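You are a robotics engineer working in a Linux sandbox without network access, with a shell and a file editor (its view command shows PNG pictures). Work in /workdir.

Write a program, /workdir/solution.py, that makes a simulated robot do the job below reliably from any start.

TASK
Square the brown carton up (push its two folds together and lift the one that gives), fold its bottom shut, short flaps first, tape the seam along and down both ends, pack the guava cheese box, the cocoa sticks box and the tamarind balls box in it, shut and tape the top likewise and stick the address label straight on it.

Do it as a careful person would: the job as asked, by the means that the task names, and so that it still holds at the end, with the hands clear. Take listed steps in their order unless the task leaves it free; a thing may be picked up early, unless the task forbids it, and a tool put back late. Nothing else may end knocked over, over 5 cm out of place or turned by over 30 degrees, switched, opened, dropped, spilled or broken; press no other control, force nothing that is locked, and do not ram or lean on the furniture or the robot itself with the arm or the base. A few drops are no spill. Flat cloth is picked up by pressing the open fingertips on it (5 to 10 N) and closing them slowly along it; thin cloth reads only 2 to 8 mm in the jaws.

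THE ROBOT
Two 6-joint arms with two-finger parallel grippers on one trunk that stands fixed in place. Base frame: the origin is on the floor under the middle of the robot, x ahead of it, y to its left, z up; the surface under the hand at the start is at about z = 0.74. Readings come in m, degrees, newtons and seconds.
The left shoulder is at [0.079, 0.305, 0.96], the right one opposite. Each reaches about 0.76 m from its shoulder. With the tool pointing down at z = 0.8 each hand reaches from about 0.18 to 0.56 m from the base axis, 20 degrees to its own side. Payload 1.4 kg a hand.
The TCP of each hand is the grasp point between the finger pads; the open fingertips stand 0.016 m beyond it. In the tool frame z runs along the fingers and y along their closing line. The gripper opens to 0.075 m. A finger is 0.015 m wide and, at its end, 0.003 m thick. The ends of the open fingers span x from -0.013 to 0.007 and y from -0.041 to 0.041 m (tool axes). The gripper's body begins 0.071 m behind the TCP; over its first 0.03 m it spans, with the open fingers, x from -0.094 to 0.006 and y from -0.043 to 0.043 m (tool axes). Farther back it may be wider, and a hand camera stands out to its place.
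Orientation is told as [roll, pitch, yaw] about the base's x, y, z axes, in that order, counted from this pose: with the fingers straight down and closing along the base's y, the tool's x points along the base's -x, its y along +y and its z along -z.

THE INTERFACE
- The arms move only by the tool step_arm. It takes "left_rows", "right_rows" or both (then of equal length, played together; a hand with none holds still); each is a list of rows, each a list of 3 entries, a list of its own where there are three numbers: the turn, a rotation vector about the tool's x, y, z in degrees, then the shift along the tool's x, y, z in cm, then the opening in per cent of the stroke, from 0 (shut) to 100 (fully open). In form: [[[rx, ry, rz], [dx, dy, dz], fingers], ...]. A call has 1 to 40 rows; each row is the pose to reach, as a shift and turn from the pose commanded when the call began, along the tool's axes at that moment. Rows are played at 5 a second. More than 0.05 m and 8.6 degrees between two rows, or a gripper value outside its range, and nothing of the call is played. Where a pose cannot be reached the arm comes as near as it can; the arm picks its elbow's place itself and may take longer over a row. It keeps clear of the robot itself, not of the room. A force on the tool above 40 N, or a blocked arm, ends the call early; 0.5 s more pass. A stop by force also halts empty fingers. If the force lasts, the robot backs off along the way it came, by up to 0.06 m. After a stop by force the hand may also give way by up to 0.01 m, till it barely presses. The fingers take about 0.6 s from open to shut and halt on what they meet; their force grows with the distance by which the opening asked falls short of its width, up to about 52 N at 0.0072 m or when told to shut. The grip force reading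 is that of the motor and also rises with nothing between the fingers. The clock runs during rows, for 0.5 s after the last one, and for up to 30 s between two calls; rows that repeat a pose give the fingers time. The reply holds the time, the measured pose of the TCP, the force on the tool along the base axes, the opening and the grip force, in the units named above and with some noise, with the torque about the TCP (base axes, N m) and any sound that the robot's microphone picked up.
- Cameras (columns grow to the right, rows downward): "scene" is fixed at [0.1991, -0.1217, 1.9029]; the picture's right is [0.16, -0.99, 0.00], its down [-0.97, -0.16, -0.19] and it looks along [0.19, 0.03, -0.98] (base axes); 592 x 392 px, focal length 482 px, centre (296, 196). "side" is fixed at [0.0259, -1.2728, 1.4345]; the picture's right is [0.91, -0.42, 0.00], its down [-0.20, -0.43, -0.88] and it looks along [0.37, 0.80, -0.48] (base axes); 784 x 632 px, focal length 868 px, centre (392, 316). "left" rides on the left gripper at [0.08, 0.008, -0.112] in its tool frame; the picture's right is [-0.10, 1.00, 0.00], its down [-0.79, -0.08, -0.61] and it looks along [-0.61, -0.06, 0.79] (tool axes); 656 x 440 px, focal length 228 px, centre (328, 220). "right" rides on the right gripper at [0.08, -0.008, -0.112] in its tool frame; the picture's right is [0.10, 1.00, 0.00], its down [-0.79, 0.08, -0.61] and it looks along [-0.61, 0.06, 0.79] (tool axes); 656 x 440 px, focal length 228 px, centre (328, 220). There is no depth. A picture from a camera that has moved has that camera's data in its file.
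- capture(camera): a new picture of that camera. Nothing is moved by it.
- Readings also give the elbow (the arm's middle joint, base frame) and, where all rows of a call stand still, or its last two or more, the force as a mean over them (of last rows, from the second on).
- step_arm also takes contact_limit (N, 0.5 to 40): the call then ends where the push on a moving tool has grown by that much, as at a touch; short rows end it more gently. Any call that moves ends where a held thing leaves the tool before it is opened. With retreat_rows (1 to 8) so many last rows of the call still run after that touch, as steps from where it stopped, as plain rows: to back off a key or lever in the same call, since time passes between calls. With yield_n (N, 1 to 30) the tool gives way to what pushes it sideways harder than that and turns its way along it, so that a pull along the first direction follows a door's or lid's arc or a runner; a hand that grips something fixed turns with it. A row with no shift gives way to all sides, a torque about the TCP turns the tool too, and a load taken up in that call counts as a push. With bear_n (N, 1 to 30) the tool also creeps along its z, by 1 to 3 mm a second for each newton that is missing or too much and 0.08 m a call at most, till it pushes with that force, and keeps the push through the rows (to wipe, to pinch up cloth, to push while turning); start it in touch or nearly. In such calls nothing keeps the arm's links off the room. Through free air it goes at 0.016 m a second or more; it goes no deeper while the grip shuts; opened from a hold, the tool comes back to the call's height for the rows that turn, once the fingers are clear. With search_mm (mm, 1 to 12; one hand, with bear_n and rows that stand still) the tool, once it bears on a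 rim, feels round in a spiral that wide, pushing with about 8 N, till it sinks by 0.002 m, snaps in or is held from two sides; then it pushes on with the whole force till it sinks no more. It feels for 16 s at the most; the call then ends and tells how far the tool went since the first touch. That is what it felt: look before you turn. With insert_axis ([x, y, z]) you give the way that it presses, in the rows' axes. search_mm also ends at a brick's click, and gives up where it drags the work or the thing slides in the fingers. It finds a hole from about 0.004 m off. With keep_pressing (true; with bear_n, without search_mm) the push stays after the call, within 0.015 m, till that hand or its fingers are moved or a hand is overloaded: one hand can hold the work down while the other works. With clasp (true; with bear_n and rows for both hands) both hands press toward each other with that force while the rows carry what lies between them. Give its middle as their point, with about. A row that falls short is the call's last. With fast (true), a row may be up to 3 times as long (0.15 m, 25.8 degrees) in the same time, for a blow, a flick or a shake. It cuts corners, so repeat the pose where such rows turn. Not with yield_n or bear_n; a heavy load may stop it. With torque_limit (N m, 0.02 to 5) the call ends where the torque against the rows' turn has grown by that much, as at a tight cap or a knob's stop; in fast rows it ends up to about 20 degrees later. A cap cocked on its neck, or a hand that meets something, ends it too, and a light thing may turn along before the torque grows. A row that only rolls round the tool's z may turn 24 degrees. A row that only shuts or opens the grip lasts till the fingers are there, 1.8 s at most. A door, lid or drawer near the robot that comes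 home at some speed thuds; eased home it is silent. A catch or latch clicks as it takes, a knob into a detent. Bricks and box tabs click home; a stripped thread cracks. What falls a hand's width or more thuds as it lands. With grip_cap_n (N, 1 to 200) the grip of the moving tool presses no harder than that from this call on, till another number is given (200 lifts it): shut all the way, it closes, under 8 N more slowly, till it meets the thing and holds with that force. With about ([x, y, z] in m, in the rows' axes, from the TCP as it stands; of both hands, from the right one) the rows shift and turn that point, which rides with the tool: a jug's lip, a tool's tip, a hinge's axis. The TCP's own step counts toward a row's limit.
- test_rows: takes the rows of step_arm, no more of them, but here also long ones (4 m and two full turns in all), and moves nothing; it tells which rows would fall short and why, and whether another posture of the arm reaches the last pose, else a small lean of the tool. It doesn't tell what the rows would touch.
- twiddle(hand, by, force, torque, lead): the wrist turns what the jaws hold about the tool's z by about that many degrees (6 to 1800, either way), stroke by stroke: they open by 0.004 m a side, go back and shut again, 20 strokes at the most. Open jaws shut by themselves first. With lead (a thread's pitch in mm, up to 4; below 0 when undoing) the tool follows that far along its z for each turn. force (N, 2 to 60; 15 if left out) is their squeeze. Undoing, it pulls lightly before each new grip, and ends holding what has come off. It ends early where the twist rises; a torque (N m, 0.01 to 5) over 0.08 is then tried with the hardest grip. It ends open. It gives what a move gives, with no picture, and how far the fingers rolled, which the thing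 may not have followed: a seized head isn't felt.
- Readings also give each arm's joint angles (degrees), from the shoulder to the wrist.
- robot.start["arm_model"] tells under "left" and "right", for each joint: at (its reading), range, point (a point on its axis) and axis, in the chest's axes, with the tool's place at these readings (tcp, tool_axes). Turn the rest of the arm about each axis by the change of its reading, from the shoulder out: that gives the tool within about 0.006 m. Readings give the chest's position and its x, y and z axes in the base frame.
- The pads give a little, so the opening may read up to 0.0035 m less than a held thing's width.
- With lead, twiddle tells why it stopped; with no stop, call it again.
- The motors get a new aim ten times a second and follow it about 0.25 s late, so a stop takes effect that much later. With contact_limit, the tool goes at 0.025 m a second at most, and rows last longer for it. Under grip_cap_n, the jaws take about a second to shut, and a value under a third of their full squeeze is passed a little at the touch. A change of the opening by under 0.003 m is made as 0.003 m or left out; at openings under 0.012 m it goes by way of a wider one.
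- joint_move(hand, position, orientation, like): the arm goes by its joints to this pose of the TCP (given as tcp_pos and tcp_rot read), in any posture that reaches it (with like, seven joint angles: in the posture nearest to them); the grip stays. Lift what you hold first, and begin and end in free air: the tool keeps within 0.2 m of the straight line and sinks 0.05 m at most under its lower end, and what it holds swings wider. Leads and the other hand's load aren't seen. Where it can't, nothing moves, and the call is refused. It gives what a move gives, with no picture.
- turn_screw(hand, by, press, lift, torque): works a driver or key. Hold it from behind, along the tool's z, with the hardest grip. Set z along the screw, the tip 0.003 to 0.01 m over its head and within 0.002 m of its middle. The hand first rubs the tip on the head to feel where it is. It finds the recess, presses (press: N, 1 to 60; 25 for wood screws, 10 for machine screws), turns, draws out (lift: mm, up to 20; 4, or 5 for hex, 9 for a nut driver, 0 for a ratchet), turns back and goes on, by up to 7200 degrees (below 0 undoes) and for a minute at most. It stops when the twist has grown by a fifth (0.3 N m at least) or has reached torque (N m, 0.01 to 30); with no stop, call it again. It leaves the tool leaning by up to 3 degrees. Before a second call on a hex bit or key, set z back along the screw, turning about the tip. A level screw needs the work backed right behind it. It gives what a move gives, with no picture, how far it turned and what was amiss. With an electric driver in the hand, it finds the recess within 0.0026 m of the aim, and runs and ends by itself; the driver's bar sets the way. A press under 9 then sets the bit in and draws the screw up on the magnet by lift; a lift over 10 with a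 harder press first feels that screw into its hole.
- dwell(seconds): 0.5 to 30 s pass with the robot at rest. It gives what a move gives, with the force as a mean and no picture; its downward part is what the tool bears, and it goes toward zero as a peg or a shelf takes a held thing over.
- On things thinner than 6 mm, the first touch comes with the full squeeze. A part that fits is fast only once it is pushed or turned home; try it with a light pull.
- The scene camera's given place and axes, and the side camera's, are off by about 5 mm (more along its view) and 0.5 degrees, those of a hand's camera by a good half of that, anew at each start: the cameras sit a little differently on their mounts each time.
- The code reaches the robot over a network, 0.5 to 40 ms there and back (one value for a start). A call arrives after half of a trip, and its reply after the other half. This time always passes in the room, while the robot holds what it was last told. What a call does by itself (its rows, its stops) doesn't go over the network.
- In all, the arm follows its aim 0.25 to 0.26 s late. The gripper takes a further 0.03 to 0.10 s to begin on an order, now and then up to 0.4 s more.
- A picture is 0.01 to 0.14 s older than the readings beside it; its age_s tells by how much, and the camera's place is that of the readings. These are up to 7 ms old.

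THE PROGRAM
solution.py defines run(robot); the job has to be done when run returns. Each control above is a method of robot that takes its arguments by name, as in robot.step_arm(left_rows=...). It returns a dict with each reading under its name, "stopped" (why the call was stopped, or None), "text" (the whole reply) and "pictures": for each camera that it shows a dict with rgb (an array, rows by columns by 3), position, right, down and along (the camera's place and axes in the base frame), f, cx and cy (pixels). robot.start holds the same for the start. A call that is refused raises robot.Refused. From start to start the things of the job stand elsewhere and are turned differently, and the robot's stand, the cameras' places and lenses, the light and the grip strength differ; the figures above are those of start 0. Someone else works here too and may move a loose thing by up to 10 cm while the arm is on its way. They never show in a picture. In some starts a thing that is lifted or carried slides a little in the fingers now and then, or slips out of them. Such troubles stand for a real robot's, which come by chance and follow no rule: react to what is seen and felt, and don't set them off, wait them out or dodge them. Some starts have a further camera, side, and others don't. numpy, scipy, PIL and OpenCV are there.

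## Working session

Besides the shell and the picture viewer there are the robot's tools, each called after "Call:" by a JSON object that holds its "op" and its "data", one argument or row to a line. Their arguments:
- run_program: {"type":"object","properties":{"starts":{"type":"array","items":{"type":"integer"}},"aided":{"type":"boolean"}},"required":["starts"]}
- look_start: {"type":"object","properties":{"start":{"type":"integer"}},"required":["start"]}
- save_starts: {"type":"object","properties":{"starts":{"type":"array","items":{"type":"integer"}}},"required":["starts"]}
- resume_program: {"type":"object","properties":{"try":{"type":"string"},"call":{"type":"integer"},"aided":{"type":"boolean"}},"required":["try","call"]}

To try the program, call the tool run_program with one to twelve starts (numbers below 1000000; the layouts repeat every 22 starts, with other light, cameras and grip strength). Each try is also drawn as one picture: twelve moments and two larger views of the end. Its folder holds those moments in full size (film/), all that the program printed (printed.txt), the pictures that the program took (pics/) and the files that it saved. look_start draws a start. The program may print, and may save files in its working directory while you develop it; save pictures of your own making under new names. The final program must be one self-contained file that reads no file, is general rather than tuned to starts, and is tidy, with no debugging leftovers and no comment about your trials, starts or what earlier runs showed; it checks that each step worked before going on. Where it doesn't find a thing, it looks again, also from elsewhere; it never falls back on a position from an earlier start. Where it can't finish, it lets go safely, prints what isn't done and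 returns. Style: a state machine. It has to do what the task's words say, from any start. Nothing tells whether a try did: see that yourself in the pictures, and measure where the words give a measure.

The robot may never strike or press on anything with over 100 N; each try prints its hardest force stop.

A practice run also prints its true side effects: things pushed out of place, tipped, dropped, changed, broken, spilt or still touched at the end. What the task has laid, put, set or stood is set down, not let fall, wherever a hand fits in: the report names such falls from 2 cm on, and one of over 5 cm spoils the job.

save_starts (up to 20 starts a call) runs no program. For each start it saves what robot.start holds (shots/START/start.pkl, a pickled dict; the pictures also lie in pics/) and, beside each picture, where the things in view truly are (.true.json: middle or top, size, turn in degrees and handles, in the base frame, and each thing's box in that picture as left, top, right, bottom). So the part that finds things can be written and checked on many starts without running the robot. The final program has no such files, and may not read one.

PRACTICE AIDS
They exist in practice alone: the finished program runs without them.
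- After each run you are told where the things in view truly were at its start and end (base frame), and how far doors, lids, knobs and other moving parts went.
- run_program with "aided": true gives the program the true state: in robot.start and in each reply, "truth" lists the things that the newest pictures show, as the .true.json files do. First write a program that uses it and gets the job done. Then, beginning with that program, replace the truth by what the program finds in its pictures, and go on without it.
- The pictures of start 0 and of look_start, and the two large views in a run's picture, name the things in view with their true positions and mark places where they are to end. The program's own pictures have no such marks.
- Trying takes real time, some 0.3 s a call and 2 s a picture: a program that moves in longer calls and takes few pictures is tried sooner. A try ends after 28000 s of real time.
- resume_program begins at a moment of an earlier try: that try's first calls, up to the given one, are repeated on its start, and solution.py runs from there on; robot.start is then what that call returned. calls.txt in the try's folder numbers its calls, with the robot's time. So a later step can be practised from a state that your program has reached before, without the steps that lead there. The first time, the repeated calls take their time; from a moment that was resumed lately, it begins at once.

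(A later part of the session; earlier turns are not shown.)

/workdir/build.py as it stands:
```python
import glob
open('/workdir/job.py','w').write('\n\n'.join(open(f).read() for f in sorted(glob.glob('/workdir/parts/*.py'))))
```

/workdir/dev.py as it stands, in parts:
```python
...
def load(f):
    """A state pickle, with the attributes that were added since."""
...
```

```bash
cd /workdir && cat parts/e_world.py && cat dry.py && cat harness.py && cat R && cat exp.py | head -60
```

```text
# ------------------------------------------------------------------------------ the world

class World:
    """What is known of the table and of the things on it."""

    def __init__(self):
        self.carton, self.gun, self.label = Carton(), Gun(), Label()
        self.feeder = Box('label feeder', {'grey': 1, 'white': 0.8, 'blue': 0.8}, (0.108, 0.116, 0.073))
        self.boxes = [Box('guava cheese box', {'pink': 1, 'red': 0.8, 'white': 0}, (0.095, 0.048, 0.032), 1.7),
                      Box('cocoa sticks box', {'orange': 1, 'card': 0.5, 'white': 0}, (0.11, 0.044, 0.036), 1.2),
                      Box('tamarind balls box', {'green': 1, 'white': 0}, (0.075, 0.05, 0.038), 0.9)]
        self.things = [self.carton, self.gun, self.feeder, *self.boxes]
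        self.top = None
        # Till the leaflet has been seen, the arms keep off the table's far side.
        self.leaflet = block((0.58, -0.7, TABLE), (0.9, 0.1, TABLE + 0.3))

    def obstacles(self, but=(), floor=TABLE, also=()):
        """The table, the robot's own stand, the leaflet and the things, with some that are thought of."""
        fixtures = [block((0.1, -1, 0.5), (1.3, 0.6, floor)), block((-0.2, -0.43, 0.83), (0.17, 0.43, 0.9)),
                    self.leaflet]
        things = [thing for thing in self.things + [self.label] if thing.on_table and thing not in but]
        return Solids(np.concatenate([fixtures] + [thing.bulk() for thing in (*things, *also)]))

    def depth_on_top(self, points):
        """How far points lie inside the table top's edges."""
        return (self.top.half[0] - np.abs(points @ self.top.axes[0].T - self.top.origin[0]))[..., :2].min(-1)

    def find_table(self, views):
        """Find the table's top, and the leaflet that leans back from its foot on it."""
        spots = grid((0.55, -0.2), 0.5, 0.75, 0.005).reshape(201, -1, 3)
        def seen(colour):
            return np.array([look_up(view.shows(colour) * (1 - view.robot), view.project(spots)[0])
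                             * (norm(spots - view.pose.p) < 2.2 * (view.pose.p[2] - TABLE))
                             for view in views])
        green = seen('table').any(0)
        (x, y), size, yaw = cv2.minAreaRect(spots[largest_patch(green)][:, :2].astype(np.float32))
        half = np.r_[size, 0.01] / 2
        self.top = Solids([Pose((x, y, TABLE), rz(yaw)) @ block(-half, half)])
        sheet = spots[largest_patch(seen('white').any(0) & ~green & (self.depth_on_top(spots) > 0))]
        yaw = max(range(-40, 41), key=lambda a: ((sheet - sheet.mean(0)) @ rz(a))[:, 0].min())
        local = sheet @ rz(yaw)
        foot = local[local[:, 0] < local[:, 0].min() + 0.03]
        self.leaflet = (Pose(rz(yaw) @ (foot[:, 0].min(), 0, TABLE), rz(yaw) @ ry(15))
                        @ block((0, foot[:, 1].min() - 0.01, 0), (0.15, foot[:, 1].max() + 0.01, 0.31)))

    def evidence(self, thing, views):
        beneath = self.feeder if thing is self.label else None
        others = [other for other in self.things if other.on_table and other not in (thing, beneath)]
        return {(thing, view): view.evidence(thing, others) for view in views}

    def locate(self, thing, views):
        """Fit a thing to the pictures: at its last place, near it, or else anywhere on the table.

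        A thing that someone else has moved belongs where they have put it.
        """
        evidence, before = self.evidence(thing, views), thing.x.copy()
        spots = grid((0.48, -0.2), 0.32, 0.6, 0.01)
        spots = spots[self.depth_on_top(spots) > 0.02]
        spots = spots[Solids([self.leaflet]).gaps(np.c_[spots + 0.02 * UP, 0 * spots[:, 0]]) > 0.01]
        searches = [(grid(before, 0, 0, 1), before[2:3]),
                    (grid(before, 0.04, 0.04, 0.005), before[2] + np.arange(-16, 17, 4)),
                    (spots, np.arange(0, thing.period, 7.5))]
        best, to_beat = before, 0.4
        for spots, yaws in searches if thing.on_table else searches[2:]:
            if to_beat < 0.85:
                search(thing, evidence, spots, yaws)
                fit({thing: thing.x.copy()}, evidence, (12, 8, 6, 4, 3, 3, 2, 2))
                if is_there(thing, evidence) and outline_match(evidence) >= to_beat:
                    best, to_beat = thing.x.copy(), outline_match(evidence) + 0.08
        thing.x = best
        thing.x[2] = nearest(best[2], before[2], thing.period)
        if best is before:
            return False
        if thing.home is not None and not thing.handled:
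            thing.home += best - before
        thing.on_table, thing.handled = True, False
        return True

    def shows_packed(self, box, view):
        """Whether a picture shows a box through the open carton's mouth."""
        mouth = view.draw(self.carton.rim @ block((-0.09, -0.06, 0.07), (0.09, 0.06, 0.07))[None])[0]
        hues = [name for name in COLOURS if box.colours.get('green' if name == 'table' else name, 0) > 0.7]
        pixel = norm(view.pose.p - self.carton.middle.p) / view.focal
        patch = cv2.morphologyEx(mouth * (1 - view.robot) * sum(map(view.shows, hues)), cv2.MORPH_OPEN,
                                 np.ones((round(0.012 / pixel),) * 2))
        return patch.sum() * pixel ** 2 > 0.025 ** 2

    def fit_shape(self, views):
        """Fit the angles of the carton's walls and flaps, too; this takes views from several sides."""
        carton = self.carton
        carton.sigma[3:] = 3
        fit({carton: carton.x.copy()}, self.evidence(carton, views), (8, 6, 4, 3, 3, 2, 2))
        carton.sigma[3:] = 0

    def locate_label(self, views):
        """The label lies in the middle of the feeder's front edge; find which edge that is."""
        evidence = self.evidence(self.label, views)
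        sides = [self.feeder.pose.turned(rz(90 * k)) @ Label.SEAT for k in range(4)]
        points = inner_points(self.label)
        self.label.put(sides[agreement(evidence, np.array([side @ points for side in sides])).mean(1).argmax()])
        self.feeder.x[2] = self.label.x[2]
        fit({self.label: self.label.x.copy()}, evidence, (8, 6, 4, 3, 2, 2))
        self.label.on_table = agreement(evidence, self.label.pose @ points[None]).mean() > 0.3
        return self.label.on_table

    @staticmethod
    def see_label(expected, view):
        """The label's frame as a picture shows it near where it is expected, or None."""
        label = Label()
        label.put(expected)
        label.stance, label.sigma = label.pose.inverse() @ expected, 4 * label.sigma
        evidence = {(label, view): view.evidence(label, [])}
        if is_gone(label, evidence):
            search(label, evidence, grid(label.x, 0.03, 0.03, 0.005), label.x[2] + np.arange(-30, 31, 6))
        fit({label: label.x.copy()}, evidence, (30, 20, 12, 8, 5, 3, 2))
        slip = expected.inverse() @ label.pose @ label.stance
        return expected @ Pose(slip.p * (1, 1, 0), rz(slip.yaw)) if is_there(label, evidence) else None

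    def orient_flat_carton(self, views):
        """Its outline is the same both ways round; the dark slits between the flaps are not."""
        def darkness(turn):
            line = np.array([(-0.035, y, 0.01) for y in (-0.11, -0.09, -0.07, 0.07, 0.09, 0.11)])
            across = line[:, None] + np.linspace(-0.012, 0.012, 17)[:, None] * (1, 0, 0)
            total = 0
            for view in views:
                pixels = view.project(self.carton.pose.turned(rz(turn)) @ across)[0]
                shade = look_up(view.rgb[..., 0].astype(np.float32), pixels)
                shade = shade[look_up(view.shows('card'), pixels).mean(1) > 0.75]
                total += (1 - shade.min(1) / np.median(shade, 1)).sum()
            return total

        self.carton.x[2] = nearest(self.carton.x[2] + max((0, 180), key=darkness), -90, 360)

    def guess_wrist(self, arm, views):
        """Of a coarse grid of offsets for the wrist's joints, take those that suit the hand's pictures best."""
        views = [view for view in views if view.owner is arm]
        sights = [(self.evidence(thing, views), thing.pose @ inner_points(thing)[None])
                  for thing in self.things if thing.on_table]

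        def suits(offsets):
            arm.x[3:6] = offsets
            return sum(agreement(*sight).mean() for sight in sights) - 0.01 * norm(offsets)

        arm.x[3:6] = max(itertools.product(range(-8, 9, 2), repeat=3), key=suits)

    def calibrate(self, views, things, reaches, extra_terms):
        """Fit the things, the arms and the cameras to the pictures, all at once."""
        priors = {view.owner: 0 * view.owner.x for view in views}
        priors.update({thing: thing.x.copy() for thing in things})
        evidence = {}
        for thing in things:
            evidence.update(self.evidence(thing, views))
        fit(priors, evidence, reaches, extra_terms)
        for view in views:
            view.mask_robot()
        for arm in views[0].postures:
            arm.goal = arm.pose


def largest_patch(mask):
    count, labels, stats, _ = cv2.connectedComponentsWithStats(
        cv2.morphologyEx(mask.astype(np.uint8), cv2.MORPH_OPEN, np.ones((2, 2))))
    if count < 2:
        raise Trouble('the table is not in view')
    return labels == 1 + stats[1:, cv2.CC_STAT_AREA].argmax()
"""Kinematic dry run from a state pickle: python3 dry.py runs/X/st/N.pkl [first state] [stop]"""
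import sys,traceback
from dev import *
def fake(j):
    rig=j.rig; worst={}
    def play(s,paths,**o):
        n=len(next(iter(paths.values()))); j.clock+=n/5+0.5; j.calls+=1
        where=next(f'{t.name}:{t.lineno}' for t in traceback.extract_stack()[::-1] if t.filename.endswith('job.py') and not hasattr(Rig,t.name) and t.name not in('close_in',))
        O=s.world.obstacles([j.carton],TABLE-0.005); C=Solids(j.carton.bulk())
        def note(k,v,lim):
            if v<lim: worst[where,k]=min(round(v,1),worst.get((where,k),99))
        for i in range(n):
            B={}
            for a in s.arms:
                if a in paths:
                    P,a.jaws=paths[a][i]; o_=a.order(P)
                    note(a.name+' step',min(50-1e3*norm(o_.p-a.sent.p),8.6-norm(a.sent.turn_to(o_))),0); a.goal=P; a.sent=o_; a.reading=a.order(P.moved(0))
                    q=a.joints(o_); note(a.name+' slack',min((q-a.LOW).min(),(a.HIGH-q).min()),1); r=1e3*s.room(a,a.joints(P),O)
                    if r<-1.5 and not where.startswith('take'): b=a.balls(a.joints(P)); k=O.gaps(b[3:]).argmin()+3; note(f'{a.name[0]} ball{k} '+min([(Solids(t.bulk()).gap(b[k:k+1]),t.name[:5]) for t in s.world.things[1:]+[s.world.label] if t.on_table]+[(0.001,f'x{b[k,0]:.1f}')])[1],r,0)
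                B[a]=a.balls(a.joints(a.goal))
            note('arms',1e3*ball_gap(*B.values()),2)
        if where.startswith('roll'): s.heard.append('rip')
        if where.startswith('cut') and (a.goal@a.grip.inverse()).R[2,0]<-0.77: s.heard.append('snap')
        for a in paths: a.opening=a.jaws or j.fake_opening(a,where)
    Arm.pose=property(lambda a:a.goal.moved(0)); Rig.play=play; Rig.get_in_step=lambda s,a:None; Rig.look=lambda s,o:None; Job.peek=lambda *a,**k:None; job.log=lambda *a:None
    Skills.find=lambda s,t,*a:[]; World.locate_label=World.locate=lambda *a:True; Job.measure_corner=lambda s:[s.face(a,s.carton.base.p+0.07*UP) for a in rig.arms]
    Seat.measure=Skills.seems_moved=Skills.take_stock=Rig.call=lambda *a,**k:None; World.shows_packed=lambda *a:True; World.see_label=staticmethod(lambda e,v:e.moved(0)); Job.measure_long_flaps=lambda s:(s.look_over(),s.carton.upper[1::2])[1]
    Skills.find=lambda s,t,*a:setattr(t,'handled',False) or []
    j.fake_opening=lambda a,where:0.02 if a.load is j.gun else 0.045 if where.startswith('take') or a.load else 0.002
    j.clock=j.calls=0; j.notes=[]; ch=Skills.plan_haul
    def cho(*a):
        r=ch(*a)
        if r[0] and len(a[3])>24: pl,l,h=r[0]; d=(h.start@h.pinch.pose).R[:,2]; j.notes.append(f"<{h.arm.name[0]} ti{h.tilt} dip{-np.degrees(np.arcsin(d[2])):.0f} e{h.ease:.0f},{r[1]:.0f} t{nearest(pl.yaw-j.bench.yaw,0,360):.0f} b{1e2*norm(pl.p-j.bench.p):.0f} l{l*100:.0f}>")
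        return r
    if os.environ.get('HAUL'): Skills.plan_haul=cho
    for n in('slide_gun','carry_box','push_into_reach','drag_out','pack'):
        def wrap(n=n,f=getattr(Job,n)): setattr(Job,n,lambda s,*a:(j.notes.append({'carry_box':'b','drag_carton':'D'*(len(a)>1),'pack':'p'}.get(n,n)),f(s,*a))[1])
        wrap()
    sg=Job.slide_gun
    def sg1(s,*a):
        P=s.gun.pose; r=sg(s,*a); j.notes.append(f'{1e2*norm(P.p-s.gun.pose.p):.0f}cm,{P.turn_to(s.gun.pose)[2]:.0f}'); return r
    Job.slide_gun=sg1; c0=job.choose
    def c1(o,e,what,*a):
        r=c0(o,e,what,*a)
        if what=='take the label': j.notes.append(str(r).replace(' ',''))
        return r
    job.choose=c1
    return worst
def go(f,first=None,stop=None,verbose=True):
    j,name,n,T=load(f); worst=fake(j); names=[s[0] for s in STATES]; out=[]
    for name,fn,*args in STATES[names.index(first or name):]:
        if name==stop: break
        if os.environ.get('SKIP') and 3<=names.index(name)<names.index('pack the first box'): s=Carton.made_up(j.bench,None); j.carton.x,j.carton.bed=s.x,None; continue
        t=time.time(); c=j.clock
        try:
            for _ in range(6):
                try: fn(j,*args); break
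                except Moved as e: pass
            else: raise Trouble('endless')
        except Exception as e: out.append(f'  TROUBLE {name}: {e} {[(t.name,t.lineno) for t in traceback.extract_tb(e.__traceback__)[1:-1]]}'); break
        if verbose or time.time()-t>45: out.append(f'  {name}: cpu {time.time()-t:.0f} sim {j.clock-c:.0f}')
    print(f[-6:-4],*[f'{p.p[0]:.2f},{p.p[1]:.2f},{p.yaw:.0f}' for p in(j.bench,j.squaring_place) if p],f'{j.clock:.0f}s',*filter(None,j.notes),*out,*[f'  {k} {v}' for k,v in worst.items()],sep='\n' if verbose else ' ')
    return j
if __name__=='__main__':
    fs=[a for a in sys.argv[1:] if a.endswith('.pkl')]
    for f in fs: go(f,*[a for a in sys.argv[1:] if a not in fs],verbose=len(fs)==1)
"""Dev wrapper: runs job.STATES with logging, overlays, pickles and resume."""
import os,sys,glob,pickle,traceback,time,json
from dev import *
CFG=json.load(open('/workdir/cfg.json'))
def log(*a):
    with open('log.txt','a') as f: print(*a,file=f)
class Spy:
    def __init__(s,robot): s.r=robot; s.start=robot.start; s.Refused=robot.Refused; s.n=0; s.t=robot.start['time']; s.truth={}; s.fresh=set()
    def __getattr__(s,name):
        def f(**kw):
            try: r=getattr(s.r,name)(**kw)
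            except s.Refused as e: log('   REFUSED',name,e); raise
            s.n+=1; s.t=r.get('time',s.t)
            if name!='capture': s.fresh=set()
            else:
                for t in r.get('truth') or []: k=t['name'].replace('brown carton ',''); s.truth[k]=t; s.fresh.add(k)
            h=[l for l in r['text'].splitlines() if l.startswith('heard')]
            if r.get('stopped') or h not in ([],['heard: rip']) or 'out of reach' in r['text']: log(f'   [{s.n}]',r.get('stopped') or '',*h,*[l[:200] for l in r['text'].splitlines() if 'out of reach' in l])
            return r
        return f
def carton_truth(spy):
    t={k:v for k,v in spy.truth.items() if k in spy.fresh}; g=lambda n:t.get(n,{}).get('now',np.nan); c=t.get('brown carton',{})
    P=[(np.array(t[a]['pivot'])+t[b]['pivot'])/2 for a,b in(('front top flap','back bottom flap'),('back top flap','front bottom flap'),('left top flap','right bottom flap'),('right top flap','left bottom flap')) if a in t and b in t]
    f=lambda l:' '.join(f'{v:.0f}' for v in l)
    return f"mid {np.mean(P,0) if P else None} yaw {c.get('yaw')} wall {g('left wall'):.1f} botLFRB {f([g(x+' bottom flap') for x in('left','front','right','back')])} top {f([g(x+' top flap') for x in('left','front','right','back')])}"
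def instrument(spy):
    os.makedirs('im',exist_ok=True); os.makedirs('st',exist_ok=True)
    locate=World.locate
    def loc(w,thing,views,*a,**k):
        before=thing.x.copy()
        if len(views)<=3 or thing is w.boxes[-1]: pickle.dump((w,thing,views,spy.truth),open(f'im/{spy.n:04d}.pkl','wb'))
        ok=locate(w,thing,views,*a,**k)
        if len(views)>3 and ok: return ok
        tr=''
        if thing is w.carton: tr=carton_truth(spy)
        elif thing in true_xy(spy.truth,w): tr=true_xy(spy.truth,w)[thing]
        ag=outline_match(w.evidence(thing,views))
        if len(views)>1 or not ok: log(f'  [{spy.n}] {thing.name[:5]} {"" if ok else "LOST"} {ag:.2f}',thing.x[:2],f'{thing.x[2]:.1f}','|',tr)
        if 1<len(views)<=3: sheet([overlay(v,[thing],at=thing.blocks().mean((0,1)),half=0.22 if thing in(w.carton,w.gun) else 0.12,px=300) for v in views],f'im/{spy.n:04d}.png')
        return ok
    World.locate=loc; fs=World.fit_shape
    def fit_shape(w,views):
        r=fs(w,views); log(f'      shape {outline_match(w.evidence(w.carton,views)):.2f}',w.carton.x[:2],' '.join(f'{v:.0f}' for v in w.carton.x[2:])); return r
    World.fit_shape=fit_shape
    def peek(j,tag='',cams=('side','scene')):
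        ims=[]
        for c in cams:
            if c in spy.start['pictures'] or c!='side' or getattr(j,'has_side',0):
                p=spy.capture(camera=c)['pictures'][c]; v=View(p,{'left':j.left,'right':j.right}.get(c) or Mount(),j.rig.arms,{})
                ims.append(overlay(v,[],at=j.carton.middle.p+(0,0,0.03),half=0.24,px=300))
        sheet(ims,f'im/{spy.n:04d}p.png')
        log(f'  [{spy.n}] peek {tag}',carton_truth(spy),*[f'{a.name[0]} err {((a.pose@TIP-a.goal@TIP)*1e3).round()}' for a in j.rig.arms])
    Job.peek=peek; job.log=log; rl=Strip.roll
    def roll(s,st,rips):
        try: rl(s,st,rips)
        finally: log(f'  [{spy.n}] roll',(s.offset*1e3).round(),s.rig.heard.count('rip'),'of',rips,f'seat {(s.seat.x-s.seat.first)[0]*1e3:.0f} {s.seat.x[3]:.1f}')
    Strip.roll=roll; ke=Skills.seems_moved; ft=job.fit
    def keep_eye_on(j,thing,arm):
        def fit(priors,ev,*a):
            ft(priors,ev,*a); (s,v),=ev; d=norm(s.x[:2]-thing.x[:2])*1e3; g=(agreement(ev,thing.pose@inner_points(thing)[None])<-0.2).mean()
            if d>5 or g>0.2 or abs(s.x[2]-thing.x[2])>4: log(f'  [{spy.n}] eye {thing.name[:5]} {d:.0f} mm {s.x[2]-thing.x[2]:.0f} deg gone {g:.2f}'); sheet([overlay(v,[s])],f'im/{spy.n:04d}e.png')
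        job.fit=fit
        try: return ke(j,thing,arm)
        finally: job.fit=ft
    Skills.seems_moved=keep_eye_on
    mt=Rig.move_together
    def stepwise(rig,ways,*a,**k):
        t=next(t for t in traceback.extract_stack()[::-1] if t.filename.endswith(('job.py','exp.py')) and t.name!='move'); n=len(next(iter(ways.values())))
        every=CFG.get('step',{}).get(t.name)
        if not every:
            mt(rig,ways,*a,**k)
            if t.name=='swing':
                b=spy.job.carton.base.inverse(); log('     swing',*[f'{a.name[0]} lag {(b.R@a.lag*1e3).round()}' for a in rig.arms])
                if CFG.get('swing'): spy.job.peek('',('side','scene','left','right'))
            return
        for i in range(0,n,every):
            mt(rig,{arm:w[i:i+every] for arm,w in ways.items()},*a,**k); spy.job.peek(f'{t.name}:{t.lineno}/{min(i+every,n)}',CFG.get('cams',['side']))
    Rig.move_together=stepwise
def run(robot):
    spy=Spy(robot); instrument(spy); k=0
    if robot.start['time']>0:
        j,k,spy.n,spy.truth=load(CFG['resume']); j.rig.robot=spy
        k=[n for n,*_ in job.STATES].index(CFG.get('state') or k)
    else: j=Job(spy); j.has_side='side' in robot.start['pictures']
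    fails=0; rounds=0; spy.job=j
    def save(name):
        j.rig.robot=None; pickle.dump((j,name,spy.n,spy.truth),open(f'st/{spy.n}.pkl','wb')); j.rig.robot=spy
    if CFG.get('exp'):
        import exp
        try: exp.run(j,log,save)
        except Exception: log(traceback.format_exc()[-600:])
        return save('survey the table')
    class Stop(Exception): pass
    def wrap(name,f):
        def step(j):
            nonlocal fails
            save(name)
            if name==CFG.get('stop'): raise Stop
            log(f'[{spy.n}] t={spy.t:.0f} {name}')
            try: f(j)
            except Moved as e: log('   again:',e); raise
            except Trouble as e:
                log('   TROUBLE:',e,[f'{t.name}:{t.lineno}' for t in traceback.extract_tb(e.__traceback__)[1:]]); fails+=1; j.peek('trouble',('side','scene','left','right'))
                if fails>CFG.get('fails',0): raise Stop
                raise
            if f is Job.survey: log('   ',errs(spy.truth,j.world))
        return name,step
    job.STATES[:]=[wrap(*s) for s in job.STATES]; job.print=log; t0=time.time()
    try: j.run(k)
    except Stop: pass
    except Exception: log(traceback.format_exc())
    log(f'[{spy.n}] t={spy.t:.0f} end, real {time.time()-t0:.0f} cpu {time.process_time():.0f}')
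#!/bin/bash
# R try call [state] [stop] : set cfg for a resume
python3 -c "
import json,sys; a=sys.argv[1:]+['','']; json.dump({'resume':f'/workdir/runs/{a[0]}/st/{a[1]}.pkl','state':a[2],'stop':a[3],'exp':'$EXP','step':{k.split(':')[0]:int(k.split(':')[1]) for k in '$STEP'.split()},'cams':'${CAMS:-side}'.split()},open('/workdir/cfg.json','w'))" "$@"; ls /workdir/runs/$1/st/$2.pkl
from dev import *
def run(j,log,save):
    rig=j.rig; j.park(*rig.arms); out=[]
    for ql,qr in (pickle.load(open('/workdir/tmp/c1.pkl','rb'))+pickle.load(open('/workdir/tmp/c2.pkl','rb')))[::3]:
        ts=[]
        for n in (1,6):
            rows={}
            for a,q,sh,jaws in((j.left,ql,[0]*6+list(np.linspace(0,1,n+1)[1:])+[1],27),(j.right,qr,list(np.linspace(0,1,7)[1:])+[1]*(n+1),26)):
                q0=a.joints(a.sent); rows[a.name+'_rows']=[[a.sent.turn_to(P).tolist(),(100*(a.sent.inverse()@P.p)).tolist(),jaws] for P in (a.tool(q0+(q-q0)*s) for s in sh)]
            try: t=rig.robot.r.test_rows(**rows)['text']
            except Exception as e: t='ERR '+str(e)
            ts.append(t)
        out.append(ts)
    pickle.dump(out,open('tests.pkl','wb'))
```

```bash
cd /workdir && cat parts/b_arm.py && cat dev.py && cat ed.py && cat D T G M
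```

```text
# ------------------------------------------------------------------------------ the arms

FULL_OPENING = 0.075
FINGER = np.vstack([[(0, .002, .012, .004), (-.002, .003, 0, .007), (-.004, .005, -.016, .009),
                     (-.024, .005, -.018, .008)],
                    beads((-.006, .011, -.036), (-.04, .011, -.038), .012, 3),
                    beads((-.005, .014, -.056), (-.084, .014, -.058), .012, 4)])
PALM = np.vstack([beads((-.008, y, -.08), (-.08, y, -.08), .014, 4) for y in (-.03, 0, .03)]
                 + [beads((-.044, 0, -.11), (-.044, 0, -.175), .033, 3), [(-.08, 0, -.1, .018)]])
CAMERA = np.array([0.08, 0.0, -0.112])
STALK = np.vstack([beads((0, 0, -.126), (.06, 0, -.123), .009, 5), [(.088, 0, -.122, .021)]])


class Arm:
    """One arm: its kinematics, its calibration and its last readings.

    Joints are yaw, shoulder, elbow, wrist pitch, wrist swing and roll. The calibration x holds
    the six joints' offsets, the shift and the tilt of the arm's foot, and the shift and the turn
    of the camera on its mount.
    """

    UPPER, FORE, WRIST, HAND, OFFSET, BEND = 0.264, 0.2522, 0.074, 0.1663, 0.0439, 13.76
    LOW = np.array([-148.0, -88, 24, -88, -88, -118])
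    HIGH = np.array([148.0, 118, 175, 88, 88, 118])
    SERVO_GIVE = np.array([0.2, 0.2, 0.2, 4.2, 4.2, 4.2])
    GEAR_GIVE = np.array([0.04, 0.04, 0.04, 0.4, 0.4, 0.4])
    GEAR_PLAY = np.array([0, 0, 0, 0.12, 0.12, 0.12])
    LINK_WEIGHTS = np.array([13.7, 9.8, 4.4, 3.9, 5.9])

    def __init__(self, name):
        self.name = name
        self.side = 1 if name == 'left' else -1
        self.base = np.array([0.06, 0.3 * self.side, 0.96])
        self.x = np.zeros(17)
        self.sigma = np.array([0.4, 0.4, 0.4, 3.0, 3.0, 3.0] + [0.003] * 3 + [0.3, 0.8]
                              + [0.003, 0.003, 0.006] + [0.3] * 3)
        self.trim = np.zeros(6)
        self.jaws = FULL_OPENING
        self.load = self.grip = None
        self.reading = self.angles = self.opening = None
        self.goal = self.sent = None
        self.in_step = False

    def read(self, reply):
        if f'{self.name}_tcp_pos' in reply:
            turn = Rotation.from_euler('xyz', reply[f'{self.name}_tcp_rot'], degrees=True)
            self.reading = Pose(reply[f'{self.name}_tcp_pos'], turn.as_matrix() @ TOOL_DOWN)
            self.angles = reply[f'{self.name}_joint angles']
            self.opening = reply[f'{self.name}_opening']

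    @property
    def cargo(self):
        """The bulk of the thing held, as balls in the tool's frame."""
        return placed(self.grip.inverse(), self.load.balls) if self.load else np.zeros((0, 4))

    def shed_load(self):
        """Note that the thing held is on the table, as near as is known under the hand."""
        self.load.put(self.pose @ self.grip.inverse())
        self.load.on_table, self.load = True, None

    def bearing(self, point):
        return heading(point - self.base)

    def upright(self, point):
        """The fingertips on a point of the table, and the tool as upright as the reach allows."""
        dip = np.interp(norm((point - self.base)[:2]), (0.16, 0.26, 0.43, 0.56), (112, 92, 92, 67))
        return tip_at(point, aim(self.bearing(point), dip))

    def joints(self, pose):
        wrist = pose @ (-self.OFFSET, 0, -self.HAND) - self.base
        yaw = heading(wrist)
        R = rz(-yaw) @ pose.R
        pitch = nearest(heading((R[2, 2], R[0, 2])), 120, 360)
        swing = math.degrees(math.asin(np.clip(R[1, 2], -1, 1)))
        roll = heading((ry(pitch) @ rx(-swing)).T @ R[:, 0])
        c, s = cos_sin(pitch)
        out, up = math.hypot(*wrist[:2]) - 0.02 - self.WRIST * s, wrist[2] - self.WRIST * c
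        stretch = (out ** 2 + up ** 2 - self.UPPER ** 2 - self.FORE ** 2) / (2 * self.UPPER * self.FORE)
        bend = math.degrees(math.acos(np.clip(stretch, -1, 1)))
        c, s = cos_sin(bend)
        shoulder = heading((up, out)) - heading((self.UPPER + self.FORE * c, self.FORE * s))
        elbow = bend + self.BEND
        return np.array([yaw, shoulder, elbow, pitch - shoulder - elbow, swing, roll])

    def slack(self, pose):
        """By how many degrees the pose stays within the joints' ranges; those of a straight elbow count less."""
        q = self.joints(pose) - self.x[:6]
        return min(((q - self.LOW) * (1, 1, 0.4, 1, 1, 1)).min(), (self.HIGH - q).min())

    def chain(self, q):
        """The places of shoulder, elbow and both wrist joints, the wrist's axes and the tool."""
        plane = rz(q[0])
        wrist_axes = plane @ ry(q[1] + q[2] + q[3])
        shoulder = self.base + 0.02 * plane[:, 0]
        elbow = shoulder + self.UPPER * plane @ ry(q[1])[:, 2]
        wrist = elbow + self.FORE * plane @ ry(q[1] + q[2] - self.BEND)[:, 2]
        knuckle = wrist + self.WRIST * wrist_axes[:, 2]
        R = wrist_axes @ rx(-q[4]) @ rz(q[5])
        tool = Pose(knuckle + R @ (self.OFFSET, 0, self.HAND), R)
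        return shoulder, elbow, wrist, knuckle, wrist_axes, tool

    def tool(self, q):
        return self.chain(q)[-1]

    def torques(self, q, wrench):
        """The joint torques that bear the links, and those that bear the cargo and the wrench."""
        shoulder, elbow, wrist, knuckle, wrist_axes, tool = self.chain(q)
        axes = np.array([UP] + [wrist_axes[:, 1]] * 3 + [-wrist_axes[:, 0], tool.R[:, 2]])
        pivots = np.array([self.base, shoulder, elbow, wrist, knuckle, knuckle])
        middles = np.array([(shoulder + elbow) / 2, (elbow + wrist) / 2, (wrist + knuckle) / 2,
                            knuckle + 0.02 * axes[5], knuckle + 0.08 * axes[5]])
        rise = np.cross(axes[:, None], middles - pivots[:, None])[..., 2]
        loads = np.cross(axes, tool.p - pivots) @ wrench[:3] + axes @ wrench[3:]
        if self.load:
            loads += self.load.weight * np.cross(axes, tool @ self.cargo[:, :3].mean(0) - pivots)[:, 2]
        return np.triu(rise, -1) @ self.LINK_WEIGHTS, loads

    def misreading(self, q, wrench):
        """True joint angles less read ones."""
        torque = sum(self.torques(q, wrench))
        return self.x[:6] - self.GEAR_GIVE * torque - self.GEAR_PLAY * np.tanh(torque / 0.05)

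    @property
    def footing(self):
        """What takes a pose of the arm as drawn to that of the arm as mounted."""
        return Pose(self.base + self.x[6:9], rx(self.x[9]) @ ry(self.x[10])) @ Pose(-self.base)

    def order(self, pose):
        """The pose to command so that the tool truly comes to this one and exerts its wrench."""
        q = self.joints(self.footing.inverse() @ pose)
        give = self.SERVO_GIVE * self.torques(q, pose.wrench)[1]
        return self.tool(q - self.misreading(q, pose.wrench) + give + self.trim)

    @property
    def pose(self):
        """Where the tool truly is."""
        q = self.joints(self.reading)
        return self.footing @ self.tool(q + self.misreading(q, self.goal.wrench))

    @property
    def lag(self):
        """By how much the fingertips fall short of their goal."""
        return self.goal @ TIP - self.pose @ TIP

    def balls(self, q, jaws=None):
        """The arm's bulk: upper arm (6 balls), forearm (6), wrist (4), hand, camera and cargo."""
        shoulder, elbow, wrist, knuckle, wrist_axes, tool = self.chain(q)
        finger = FINGER + (0, (self.jaws if jaws is None else jaws) / 2, 0, 0)
        hand = np.vstack([PALM, finger, finger * (1, -1, 1, 1), STALK, self.cargo])
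        hump = elbow - 0.06 * rz(q[0]) @ ry(q[1] + q[2])[:, 0]
        motor = -wrist_axes[:, 0]
        return np.vstack([beads(shoulder, elbow, 0.045, 6),
                          beads(hump, (5 * wrist + hump) / 6, 0.053, 6),
                          beads(wrist, (wrist + knuckle) / 2, 0.04, 2),
                          beads(knuckle + 0.045 * motor, knuckle + 0.072 * motor, 0.035, 2),
                          placed(tool, hand)])

    def bulk(self, pose, jaws=None):
        """The arm's balls at a pose: where they truly are, and where the robot's control takes them to be."""
        ordered = self.balls(self.joints(self.order(pose)), jaws) + (0, 0, 0, 0.004)
        ordered[6:12, 3] += 0.004
        return np.vstack([self.balls(self.joints(pose), jaws), ordered[:len(ordered) - len(self.cargo)]])
import sys,glob,pickle,os,time; sys.path.insert(0,'/workdir')
import job
from job import *
from PIL import Image
np.set_printoptions(suppress=True,linewidth=220,precision=3)
def overlay(v,things,scale=1,at=None,half=0.2,px=360):
    im=v.rgb.copy(); off=np.zeros(2)
    if at is not None:
        c,d=v.project(np.array(at,float)); r=min(v.focal*half/max(d,0.05),300); scale=px/(2*r); off=c-r
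        im=cv2.warpAffine(im,np.c_[np.eye(2)*scale,-off*scale],(px,px),flags=cv2.INTER_CUBIC)
    for t in things:
        B=t.blocks() if hasattr(t,'blocks') else t; m=np.zeros(im.shape[:2],np.uint8)
        for p,d in zip(*v.project(B)):
            if d.min()>0.02: cv2.fillConvexPoly(m,cv2.convexHull((((p-off)*scale)*16).astype(np.int32)),1,shift=4)
        cv2.drawContours(im,cv2.findContours(m,cv2.RETR_LIST,cv2.CHAIN_APPROX_NONE)[0],-1,(0,255,255),1)
    return im
def sheet(ims,fn='/workdir/tmp/a.png',n=4):
    ims=list(ims); n=min(n,len(ims)); ims+=[ims[0]*0]*(-len(ims)%n)
    Image.fromarray(np.vstack([np.hstack(ims[i:i+n]) for i in range(0,len(ims),n)])).save(fn)
def true_xy(T,w):
    out={}
    for th,k in[(w.gun,'red tape gun'),(w.label,'address label'),(w.carton,'brown carton')]+[(b,b.name) for b in w.boxes]:
        if k in T:
            t=T[k]; P=Pose(t['centre'],rz(t['yaw']))
            if th is w.carton: P=P@Pose((0.07,0,0))
            if th is w.label: P=P.turned(rz(90))
            out[th]=np.r_[P.p[:2],P.yaw]
    return out
def errs(T,w):
    return ' '.join(f"{th.name[:4]}({(th.x[0]-x[0])*1e3:.0f},{(th.x[1]-x[1])*1e3:.0f},{nearest(th.x[2]-x[2],0,180 if th in w.boxes else 360):.1f})" for th,x in true_xy(T,w).items())
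def compliance(a,P,at=TIP):
    return np.array([(a.order(P.pressing(f,at))@at-a.order(P.pressing(-f,at))@at)/2*1e3 for f in np.eye(3)]).T
def plan_map(j,S=420):
    w=j.world; im=np.full((int(S*0.85),int(S*1.3),3),255,np.uint8)
    uv=lambda p:np.c_[(0.5-p[:,1])*S,(0.85-p[:,0])*S].astype(np.int32)
    def d(B,c):
        for b in B: cv2.polylines(im,[cv2.convexHull(uv(np.asarray(b)))],True,c,1)
    t=w.top; d([(block(-t.half[0],t.half[0])+t.origin[0])@t.axes[0]],(0,160,0)); d([w.leaflet],(0,0,0)); d(j.zones or [],(200,200,255)); d([block((-0.2,-0.42,0.84),(0.15,0.42,0.89))],(120,120,120))
    for th,c in zip(w.things+[w.label],((150,90,30),(255,0,0),(60,60,60),(255,100,160),(255,140,0),(0,160,0),(0,0,255))):
        if th.on_table: d(th.bulk(),c)
    return im
def load(f):
    """A state pickle, with the attributes that were added since."""
    j,*rest=pickle.load(open(f,'rb'))
    class R: start=pickle.load(open('/workdir/shots/0/start.pkl','rb'))
    n=Job(R)
    for a,b in zip(*[[k,k.rig,k.world,k.label,*k.rig.arms,*k.world.things] for k in(j,n)]):
        for key,v in vars(b).items(): vars(a).setdefault(key,v)
    if j.gun.home is None: j.gun.home=j.gun.pose
    if isinstance(j.gun.home,Pose): j.gun.home=np.r_[j.gun.home.p[:2],j.gun.home.yaw]
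    return j,*rest
def classes(v):
    v=copy.copy(v); v.rgb=(np.array([(120,170,110),(170,120,60),(255,140,0),(255,130,170),(220,0,0),(0,110,0),(90,90,90),(0,0,255),(255,255,255)])[v.colour]*(1-0.6*v.robot[...,None])).astype(np.uint8); return v
def show(items,half=0.12,px=250,n=6):
    """items: 'run_start:call'; pictures and colour classes with the thing as it is fitted now"""
    ims=[]
    for it in items:
        r,c=it.split(':'); w,t,views,T=pickle.load(open(f'/workdir/runs/{r.replace("_","_start")}/im/{int(c):04d}.pkl','rb')); ok=w.locate(t,views)
        print(it,t.name,ok,t.x[:3],[round(outline_match(w.evidence(t,[v])),2) for v in views])
        ims+=[overlay(u,[t],at=t.blocks().mean((0,1)),half=half,px=px) for v in views for u in(v,classes(v))]
    sheet(ims,n=n)
def st(run,name,k=0):
    """The job at the k-th entry of a state; run as '108_16'."""
    d='/workdir/runs/'+run.replace('_','_start'); n=re.findall(r'\[(\d+)\] t=\d+ '+name,open(d+'/log.txt').read())[k]; print(run,name,n,end=': '); return load(f'{d}/st/{n}.pkl')[0]
import glob,subprocess
def rep(part,*pairs):
    f=glob.glob(f'/workdir/parts/{part}_*.py')[0] if len(part)==1 else part; s=open(f).read()
    for a,b in zip(pairs[::2],pairs[1::2]):
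        if '…' in a:
            x,y=a.split('…'); assert s.count(x)==1,(s.count(x),x); i=s.index(x); j=s.index(y,i+len(x))+len(y); s=s[:i]+b+s[j:]
        else: assert s.count(a)==1,(s.count(a),a); s=s.replace(a,b)
    open(f,'w').write(s); subprocess.run(['python3','/workdir/build.py'])
#!/bin/bash
# D [stop] : dry run of all layouts (env LAY)
for n in ${LAY:-$(seq -w 0 21)}; do echo $n; done | OMP_NUM_THREADS=1 OPENBLAS_NUM_THREADS=1 xargs -P2 -I{} python3 -c "import dry; dry.go('syn/{}.pkl','lay out the work','$1' or None,False)" 2>&1 | sort | tr -d "'" | cut -c1-${W:-260}
#!/bin/bash
# summary of the last run: troubles with context, and the end
r=$(ls runs | tail -1 | cut -d_ -f1); for d in runs/${1:-$r}_start${S:-*}; do s=${d#*start}; S=$s N=999 W=330 ./G ${1:-$r} | sed -E "s/'(move|stepwise|move_together|play):[0-9]+',? ?//g; s/'//g; s/; the commanded pose is now the measured one//; s/ \(the readings are from after the stop\)//" > tmp/log; echo "== $s: $(tail -2 tmp/log | cut -c1-40 | tr '\n' ' ')"; grep -E "has moved|LOST|reach,|stopped in|thud" tmp/log | grep -v -E "TROUBLE|While" | cut -c1-150 | head -${H:-4}; grep -B${B:-4} -m1 TROUBLE tmp/log | grep -vE "LOST|^ \[[0-9]+\] stopped"; grep TROUBLE tmp/log | tail -n +2 | cut -c1-160; grep -A12 Traceback tmp/log | tail -5; done
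#!/bin/bash
# logs of the last run(s); S = start, N lines, W width, X exclude, I include
r=$(ls runs | tail -1 | cut -d_ -f1); for d in runs/${1:-$r}_start${S:-*}; do echo "== $d"; sed -E "s/ +/ /g; s/\[ /[/g; s/ \]/]/g; s/([0-9])\.([] ])/\1\2/g; s/\b0\.([0-9])/.\1/g; s/nan/_/g; s/botLFRB/b/; s/(mid|yaw) //g; s/ wall / w/" $d/log.txt | cut -c1-${W:-200} | grep -vE "${X:-zzzz}" | grep -E "${I:-.}" | tail -${N:-60}; done
#!/usr/bin/env python3
# M run:n,n,... [run:n,...]  -> packs the harness pictures into tmp/a.png
import sys,glob
from PIL import Image,ImageDraw
ims=[]
for a in sys.argv[1:]:
    r,ns=a.split(':')
    for n in ns.split(','):
        for f in sorted(glob.glob(f'/workdir/runs/{r.replace("_","_start")}/im/'+(f'{int(n):04d}*.png' if n.isdigit() else f'*{n}.png'))):
            im=Image.open(f); ImageDraw.Draw(im).text((3,3),r+':'+f.split('/')[-1][:-4],fill=(255,255,0)); ims.append(im)
x=y=h=0; P=[]
for im in ims:
    if x+im.width>1800: x=0; y+=h; h=0
    P.append((im,x,y)); x+=im.width; h=max(h,im.height)
out=Image.new('RGB',(max(x+im.width for im,x,_ in P),y+h))
for im,x,y in P: out.paste(im,(x,y))
out.save('/workdir/tmp/a.png')
```

```bash
cd /workdir && python3 -c "
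import pickle,glob
o=pickle.load(open(glob.glob('runs/149_*/tests.pkl')[0],'rb'))
print(len(o))
seen=set()
for ts in o[:12]:
    print([t[:260] for t in ts])
"; cat runs/146_start102/printed.txt | cut -c1-400; cat runs/146_start105/printed.txt | cut -c1-300;  cat runs/146_start109/printed.txt | cut -c1-200;
```

```text
134
['left hand would fall short: row 7, 8 (row 7: the arm would meet the other arm; short by 0.287 m and 43.0 degrees; another posture of the arm reaches the last pose)', 'left hand would fall short: row 12, 13 (row 12: the arm would meet the other arm; short by 0.006 m and 1.0 degrees; another posture of the arm reaches the last pose)']
['left hand would fall short: row 7, 8 (row 7: the arm would meet the other arm; short by 0.269 m and 40.0 degrees; another posture of the arm reaches the last pose)', 'left hand would fall short: row 12, 13 (row 12: the arm would meet the other arm; short by 0.013 m and 2.0 degrees; another posture of the arm reaches the last pose)']
['every row is in reach', 'every row is in reach']
['left hand would fall short: row 7, 8 (row 7: the arm would meet the other arm; short by 0.017 m and 3.0 degrees; another posture of the arm reaches the last pose)', 'left hand would fall short: row 12, 13 (row 12: the arm would meet the other arm; short by 0.026 m and 4.0 degrees; another posture of the arm reaches the last pose)']
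['left hand would fall short: row 7, 8 (row 7: the arm would meet the other arm; short by 0.249 m and 30.0 degrees; another posture of the arm reaches the last pose)', 'every row is in reach']
['left hand would fall short: row 7, 8 (row 7: the arm would meet the other arm; short by 0.023 m and 2.0 degrees; another posture of the arm reaches the last pose)', 'left hand would fall short: row 12, 13 (row 12: the arm would meet the other arm; short by 0.031 m and 2.0 degrees; another posture of the arm reaches the last pose)']
['left hand would fall short: row 7 (row 7: the arm would meet the other arm; short by 0.003 m and 0.0 degrees; another posture of the arm reaches the last pose)', 'every row is in reach']
['left hand would fall short: row 7, 8 (row 7: the arm would meet the other arm; short by 0.41 m and 41.0 degrees; another posture of the arm reaches the last pose)', 'left hand would fall short: row 12, 13 (row 12: the arm would meet the other arm; short by 0.006 m and 1.0 degrees; another posture of the arm reaches the last pose)']
['left hand would fall short: row 7, 8 (row 7: the arm would meet the other arm; short by 0.02 m and 4.0 degrees; another posture of the arm reaches the last pose)', 'left hand would fall short: row 12, 13 (row 12: the arm would meet the other arm; short by 0.045 m and 7.0 degrees; another posture of the arm reaches the last pose)']
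['every row is in reach', 'every row is in reach']
['left hand would fall short: row 8 (row 8: the arm would meet the other arm; short by 0.003 m and 1.0 degrees; another posture of the arm reaches the last pose)', 'left hand would fall short: row 12, 13 (row 12: the arm would meet the other arm; short by 0.006 m and 1.0 degrees; another posture of the arm reaches the last pose)']
['left hand would fall short: row 7 (row 7: the arm would meet the other arm; short by 0.003 m and 0.0 degrees; another posture of the arm reaches the last pose)', 'every row is in reach']
While trying to make room: the left hand has lost what it held.
While trying to tape the top: left hand out of reach, approached as far as the arm can: row 1 (row 1: the arm would meet the other arm; short by 0.023 m and 5.0 degrees).
While trying to tape the top: left hand out of reach, approached as far as the arm can: row 1 (row 1: the arm would meet the other arm; short by 0.022 m and 4.0 degrees).
While trying to tape the top: left hand out of reach, approached as far as the arm can: row 1 (row 1: the arm would meet the other arm; short by 0.019 m and 4.0 degrees).
While trying to tape the top: left hand out of reach, approached as far as the arm can: row 7 (row 7: the arm would meet the other arm; short by 0.008 m and 1.0 degrees).
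While trying to tape the top: left hand out of reach, approached as far as the arm can: row 1 (row 1: the arm would meet the other arm; short by 0.018 m and 4.0 degrees).
While trying to tape the top: left hand out of reach, approached as far as the arm can: row 2 (row 2: the arm would meet the other arm; short by 0.009 m and 0.0 degrees).
Not done: tape the top; put the tape gun back; lay the label on; press the label down
While trying to lay the label on: the label is not in the hand.
While trying to lay the label on: the label is not on its feeder.
While trying to lay the label on: the label is not on its feeder.
While trying to lay the label on: the label is not on its feeder.
While trying to lay the label on: the label is not on its feeder.
While trying to lay the label on: the label is not on its feeder.
Not done: lay the label on; press the label down
While trying to lay the carton on its end: the right hand missed the flap.
While trying to lay the carton on its end: the right hand missed the flap.
While trying to lay the carton on its end: the right hand missed the flap.
While trying to lay the carton on its end: the right hand missed the flap.
While trying to lay the carton on its end: the right hand missed the flap.
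Not done: lay the carton on its end; stand it on its bottom; pack the first box; pack the second box; pack the third box; fold the top shut; tape the top; put the tape gun back; lay the label on; pres
```

```bash
cd /workdir && cat parts/c_things.py
```

```text
# ------------------------------------------------------------------------------ the things

class Thing:
    """A thing on the table, made of cuboids. x begins with its place and yaw."""

    period, thinnest = 180, 0.01

    def __init__(self, name, colours, parts=None):
        self.name, self.colours, self.parts = name, colours, parts
        self.x = np.zeros(3)
        self.sigma = np.array([0.03, 0.03, 15.0])
        self.on_table = self.handled = False
        self.home = None

    @property
    def pose(self):
        return Pose((self.x[0], self.x[1], TABLE), rz(self.x[2]))

    def put(self, pose):
        self.x[:3] = *pose.p[:2], pose.yaw

    def shape(self):
        return self.parts

    def blocks(self):
        return self.pose @ self.shape()

    def bulk(self):
        """The cuboids that the arms keep clear of."""
        return self.blocks()


class Box(Thing):
    HANG = 0.036

    def __init__(self, name, colours, size, weight=0.0):
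        length, width, height = self.size = size
        self.weight, self.jaws = weight, width + 0.022
        self.balls = np.vstack([beads(((height - length) / 2, y, height / 2), ((length - height) / 2, y, height / 2),
                                      height / 2, 4) for y in ((height - width) / 2, (width - height) / 2)])
        corners = block((-length / 2, -width / 2, 0), (length / 2, width / 2, height))
        super().__init__(name, colours, corners[None])

    def grip(self, turn, shift, lean, cant, raised_for=0):
        """A tool pose across the box, leaning along it and canted to one side."""
        height = 0.021 + 0.0006 * max(abs(cant), abs(raised_for))
        return Pose(R=rz(turn)) @ Pose((shift, 0, height), rx(cant) @ aim(0, 90 - lean))

    def end_grip(self, turn):
        """A tool pose at one end, such that the other end hangs down when the tool is upright."""
        reach, height = self.size[0] - 0.02, self.size[2] - 0.014
        lean = math.degrees((self.HANG - height) / reach)
        return Pose(R=rz(turn)) @ tip_at((self.size[0] / 2 - reach, 0, height), aim(0, 90 - lean))


class Gun(Thing):
    """The tape gun on its side: the handle toward -x, the roller toward +x."""

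    period = 360
    MIDDLE = 0.029
    HUB = np.array([0.038, 0.0075, 0])
    CORE = disc(HUB, 0.0355, 0.055, 0.056)
    ROLLER = np.array([0.1415, -0.0505, MIDDLE])
    RADIUS = 0.012
    GRIP = Pose((-0.04, -0.017, 0.024), aim(180, 90))
    SLIDING_GRIPS = [Pose((x, -0.017, 0.028), aim(0, dip))
                     for x, dip in ((-0.08, 90), (-0.07, 75), (-0.11, 90), (-0.1, 65))] + [GRIP]
    weight, jaws = 3.5, 0.05
    BALLS = np.vstack([beads((-0.14, -0.017, MIDDLE), (-0.03, -0.017, MIDDLE), 0.019, 5),
                       beads((0.1, -0.03, MIDDLE), (0.135, -0.046, MIDDLE), 0.022, 2)])

    def __init__(self):
        handle = block((-0.153, -0.027, 0.013), (-0.02, -0.008, 0.045))
        self.balls = np.vstack([self.BALLS] + [(*(self.HUB + rz(60 * k) @ (0.03, 0, self.MIDDLE)), 0.025)
                                               for k in range(6)])
        super().__init__('tape gun', {'red': 1, 'orange': 1, 'pink': 0.8, 'card': 0.8},
                         np.array([handle, *disc(self.HUB, 0.054, 0.004, 0.054)]))

    def bulk(self):
        head = block((0.08, -0.063, 0), (0.154, 0, 0.056))
        return self.pose @ np.array([head, self.parts[0], *self.parts[1::2]])


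class Label(Thing):
    """The white part of the label. The end that stands out from the feeder lies toward -x."""

    SHEET = block((-0.045, -0.03, -0.0002), (0.033, 0.03, 0.0002))
    SEAT, FREE = Pose((-0.043, 0, 0)), 0.03
    balls = lattice((-0.045, -0.03, -0.01), (0.045, 0.03, 0))
    weight, thinnest = 0, -math.inf

    def __init__(self):
        super().__init__('address label', {'white': 1})
        self.sigma = np.array([0.003, 0.003, 1.0])
        self.stance = Pose(0.075 * UP)

    def shape(self):
        return self.stance @ self.SHEET[None]

    @staticmethod
    def tipped(angle, x):
        """The sheet's frame with its free end raised by an angle, about a line across it."""
        return tip_at((x, 0, 0), ry(angle), (x, 0, 0))

    @staticmethod
    def grip(slant, roll):
        """A tool pose with the fingers flat on the free end."""
        return tip_at((-0.027 - abs(slant) * 1e-4, -slant * 2e-4, 0), aim(slant, 0, roll))


class Carton(Thing):
    """The carton, standing with its seam along x or lying on one of its walls, the bed.

    x holds the place and the yaw, the angle between the front and the left wall, and the angles
    by which the four upper and the four lower flaps are folded in. Of a lying carton, the upper
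    flaps are those toward -y.
    """

    LENGTH, WIDTH, HEIGHT, FLAP, CARD = 0.21, 0.14, 0.101, 0.0713, 0.0036
    LEFT, FRONT, RIGHT, BACK = range(4)

    def __init__(self):
        super().__init__('brown carton', {'card': 1, 'orange': 0.8})
        self.x = np.r_[0, 0, 0, 2.0, np.zeros(8)]
        self.sigma = np.r_[self.sigma, np.zeros(9)]
        self.bed, self.filled = self.FRONT, False

    @property
    def corner(self):
        return self.x[3]

    @property
    def upper(self):
        return self.x[4:8]

    @property
    def lower(self):
        return self.x[8:]

    def stance(self):
        """The frame in the middle of the four walls, seen from the carton's place on the table."""
        if self.bed is not None:
            frame = self.wall(self.bed)[0]
            return Pose((0, 0, self.CARD / 2 - frame.p @ frame.R[:, 0]), rx(90) @ rz(90) @ frame.R.T)
        legs = self.FLAP * np.cos(np.radians(self.lower[1::2])).max()
        return Pose((0, 0, self.HEIGHT / 2 + max(legs, self.CARD)))

    @property
    def middle(self):
        return self.pose @ self.stance()

    @property
    def balls(self):
        return lattice(self.shape().min((0, 1)), self.shape().max((0, 1)), 0.04)

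    @property
    def rim(self):
        return self.middle @ Pose(self.HEIGHT / 2 * UP)

    @property
    def roof(self):
        """The frame over the carton's place, as high as its walls reach."""
        return self.pose.raised(self.shape()[::3, :, 2].max())

    @property
    def base(self):
        """The middle of the wall that a lying carton rests on."""
        return self.pose @ Pose((-self.WIDTH / 2 * cos_sin(self.corner)[0], 0, 0))

    def shear(self, corner):
        """Note that the lying carton's walls have been swung to this angle."""
        self.put(self.base @ Pose((self.WIDTH / 2 * cos_sin(corner)[0], 0, 0)))
        self.x[3] = corner

    @classmethod
    def made_up(cls, place, bed):
        """A squared carton that lies on a wall, or else stands open on its shut bottom."""
        carton = cls()
        carton.x[3], carton.lower[:], carton.bed = 90, 90 * (bed is None), bed
        return carton.at(place)

    def at(self, place):
        """The carton as it is, but on another place."""
        moved = copy.deepcopy(self)
        moved.put(place)
        return moved

    def tumbled(self, bed):
        """The carton stood up, or else laid on a wall with its lower flaps named the upper ones."""
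        after = copy.deepcopy(self)
        after.bed = bed
        if self.bed is None and bed is not None:
            after.x[3:] = 180 - self.corner, *self.lower[[0, 3, 2, 1]], *self.upper[[0, 3, 2, 1]]
        return after

    def name_sides(self, yaw):
        """Name the walls of the standing carton so that its yaw comes nearest to this one."""
        if abs(nearest(self.x[2], yaw, 360) - yaw) > 90:
            self.x[4:] = *np.roll(self.upper, 2), *np.roll(self.lower, 2)
        self.x[2] = nearest(self.x[2], yaw)

    def wall(self, k):
        """A wall's frame (x inward, z along the tube) in the middle's, and its half sizes."""
        c, s = cos_sin(self.corner)
        sign = 1 if k in (self.RIGHT, self.BACK) else -1
        if k % 2:
            frame = Pose(sign * self.WIDTH / 2 * np.array([c, s, 0]), rz(90 * k))
            halves = self.LENGTH / 2, self.HEIGHT / 2
        else:
            frame = Pose((sign * self.LENGTH / 2, 0, 0), rz(90 * k + self.corner - 90))
            halves = self.WIDTH / 2, self.HEIGHT / 2 - self.CARD
        return frame @ Pose((-self.CARD / 2, 0, 0)), *halves

    def flap(self, k, angle):
        """The frame of an upper flap at an angle: on its hinge, x inward, z toward its edge."""
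        frame, _, height = self.wall(k)
        return self.middle @ frame @ Pose(height * UP, ry(angle))

    def shape(self):
        stance, half, parts = self.stance(), self.CARD / 2, []
        for k in range(4):
            frame, width, height = self.wall(k)
            frame = stance @ frame
            flap = block((-half, 0.002 - width, 0), (half, width - 0.002, self.FLAP))
            parts += [frame @ block((-half, -width - half, -height), (half, width + half, height)),
                      frame @ Pose(height * UP, ry(self.upper[k])) @ flap,
                      frame @ Pose(-height * UP, ry(180 - self.lower[k])) @ flap]
        return np.array(parts)
```

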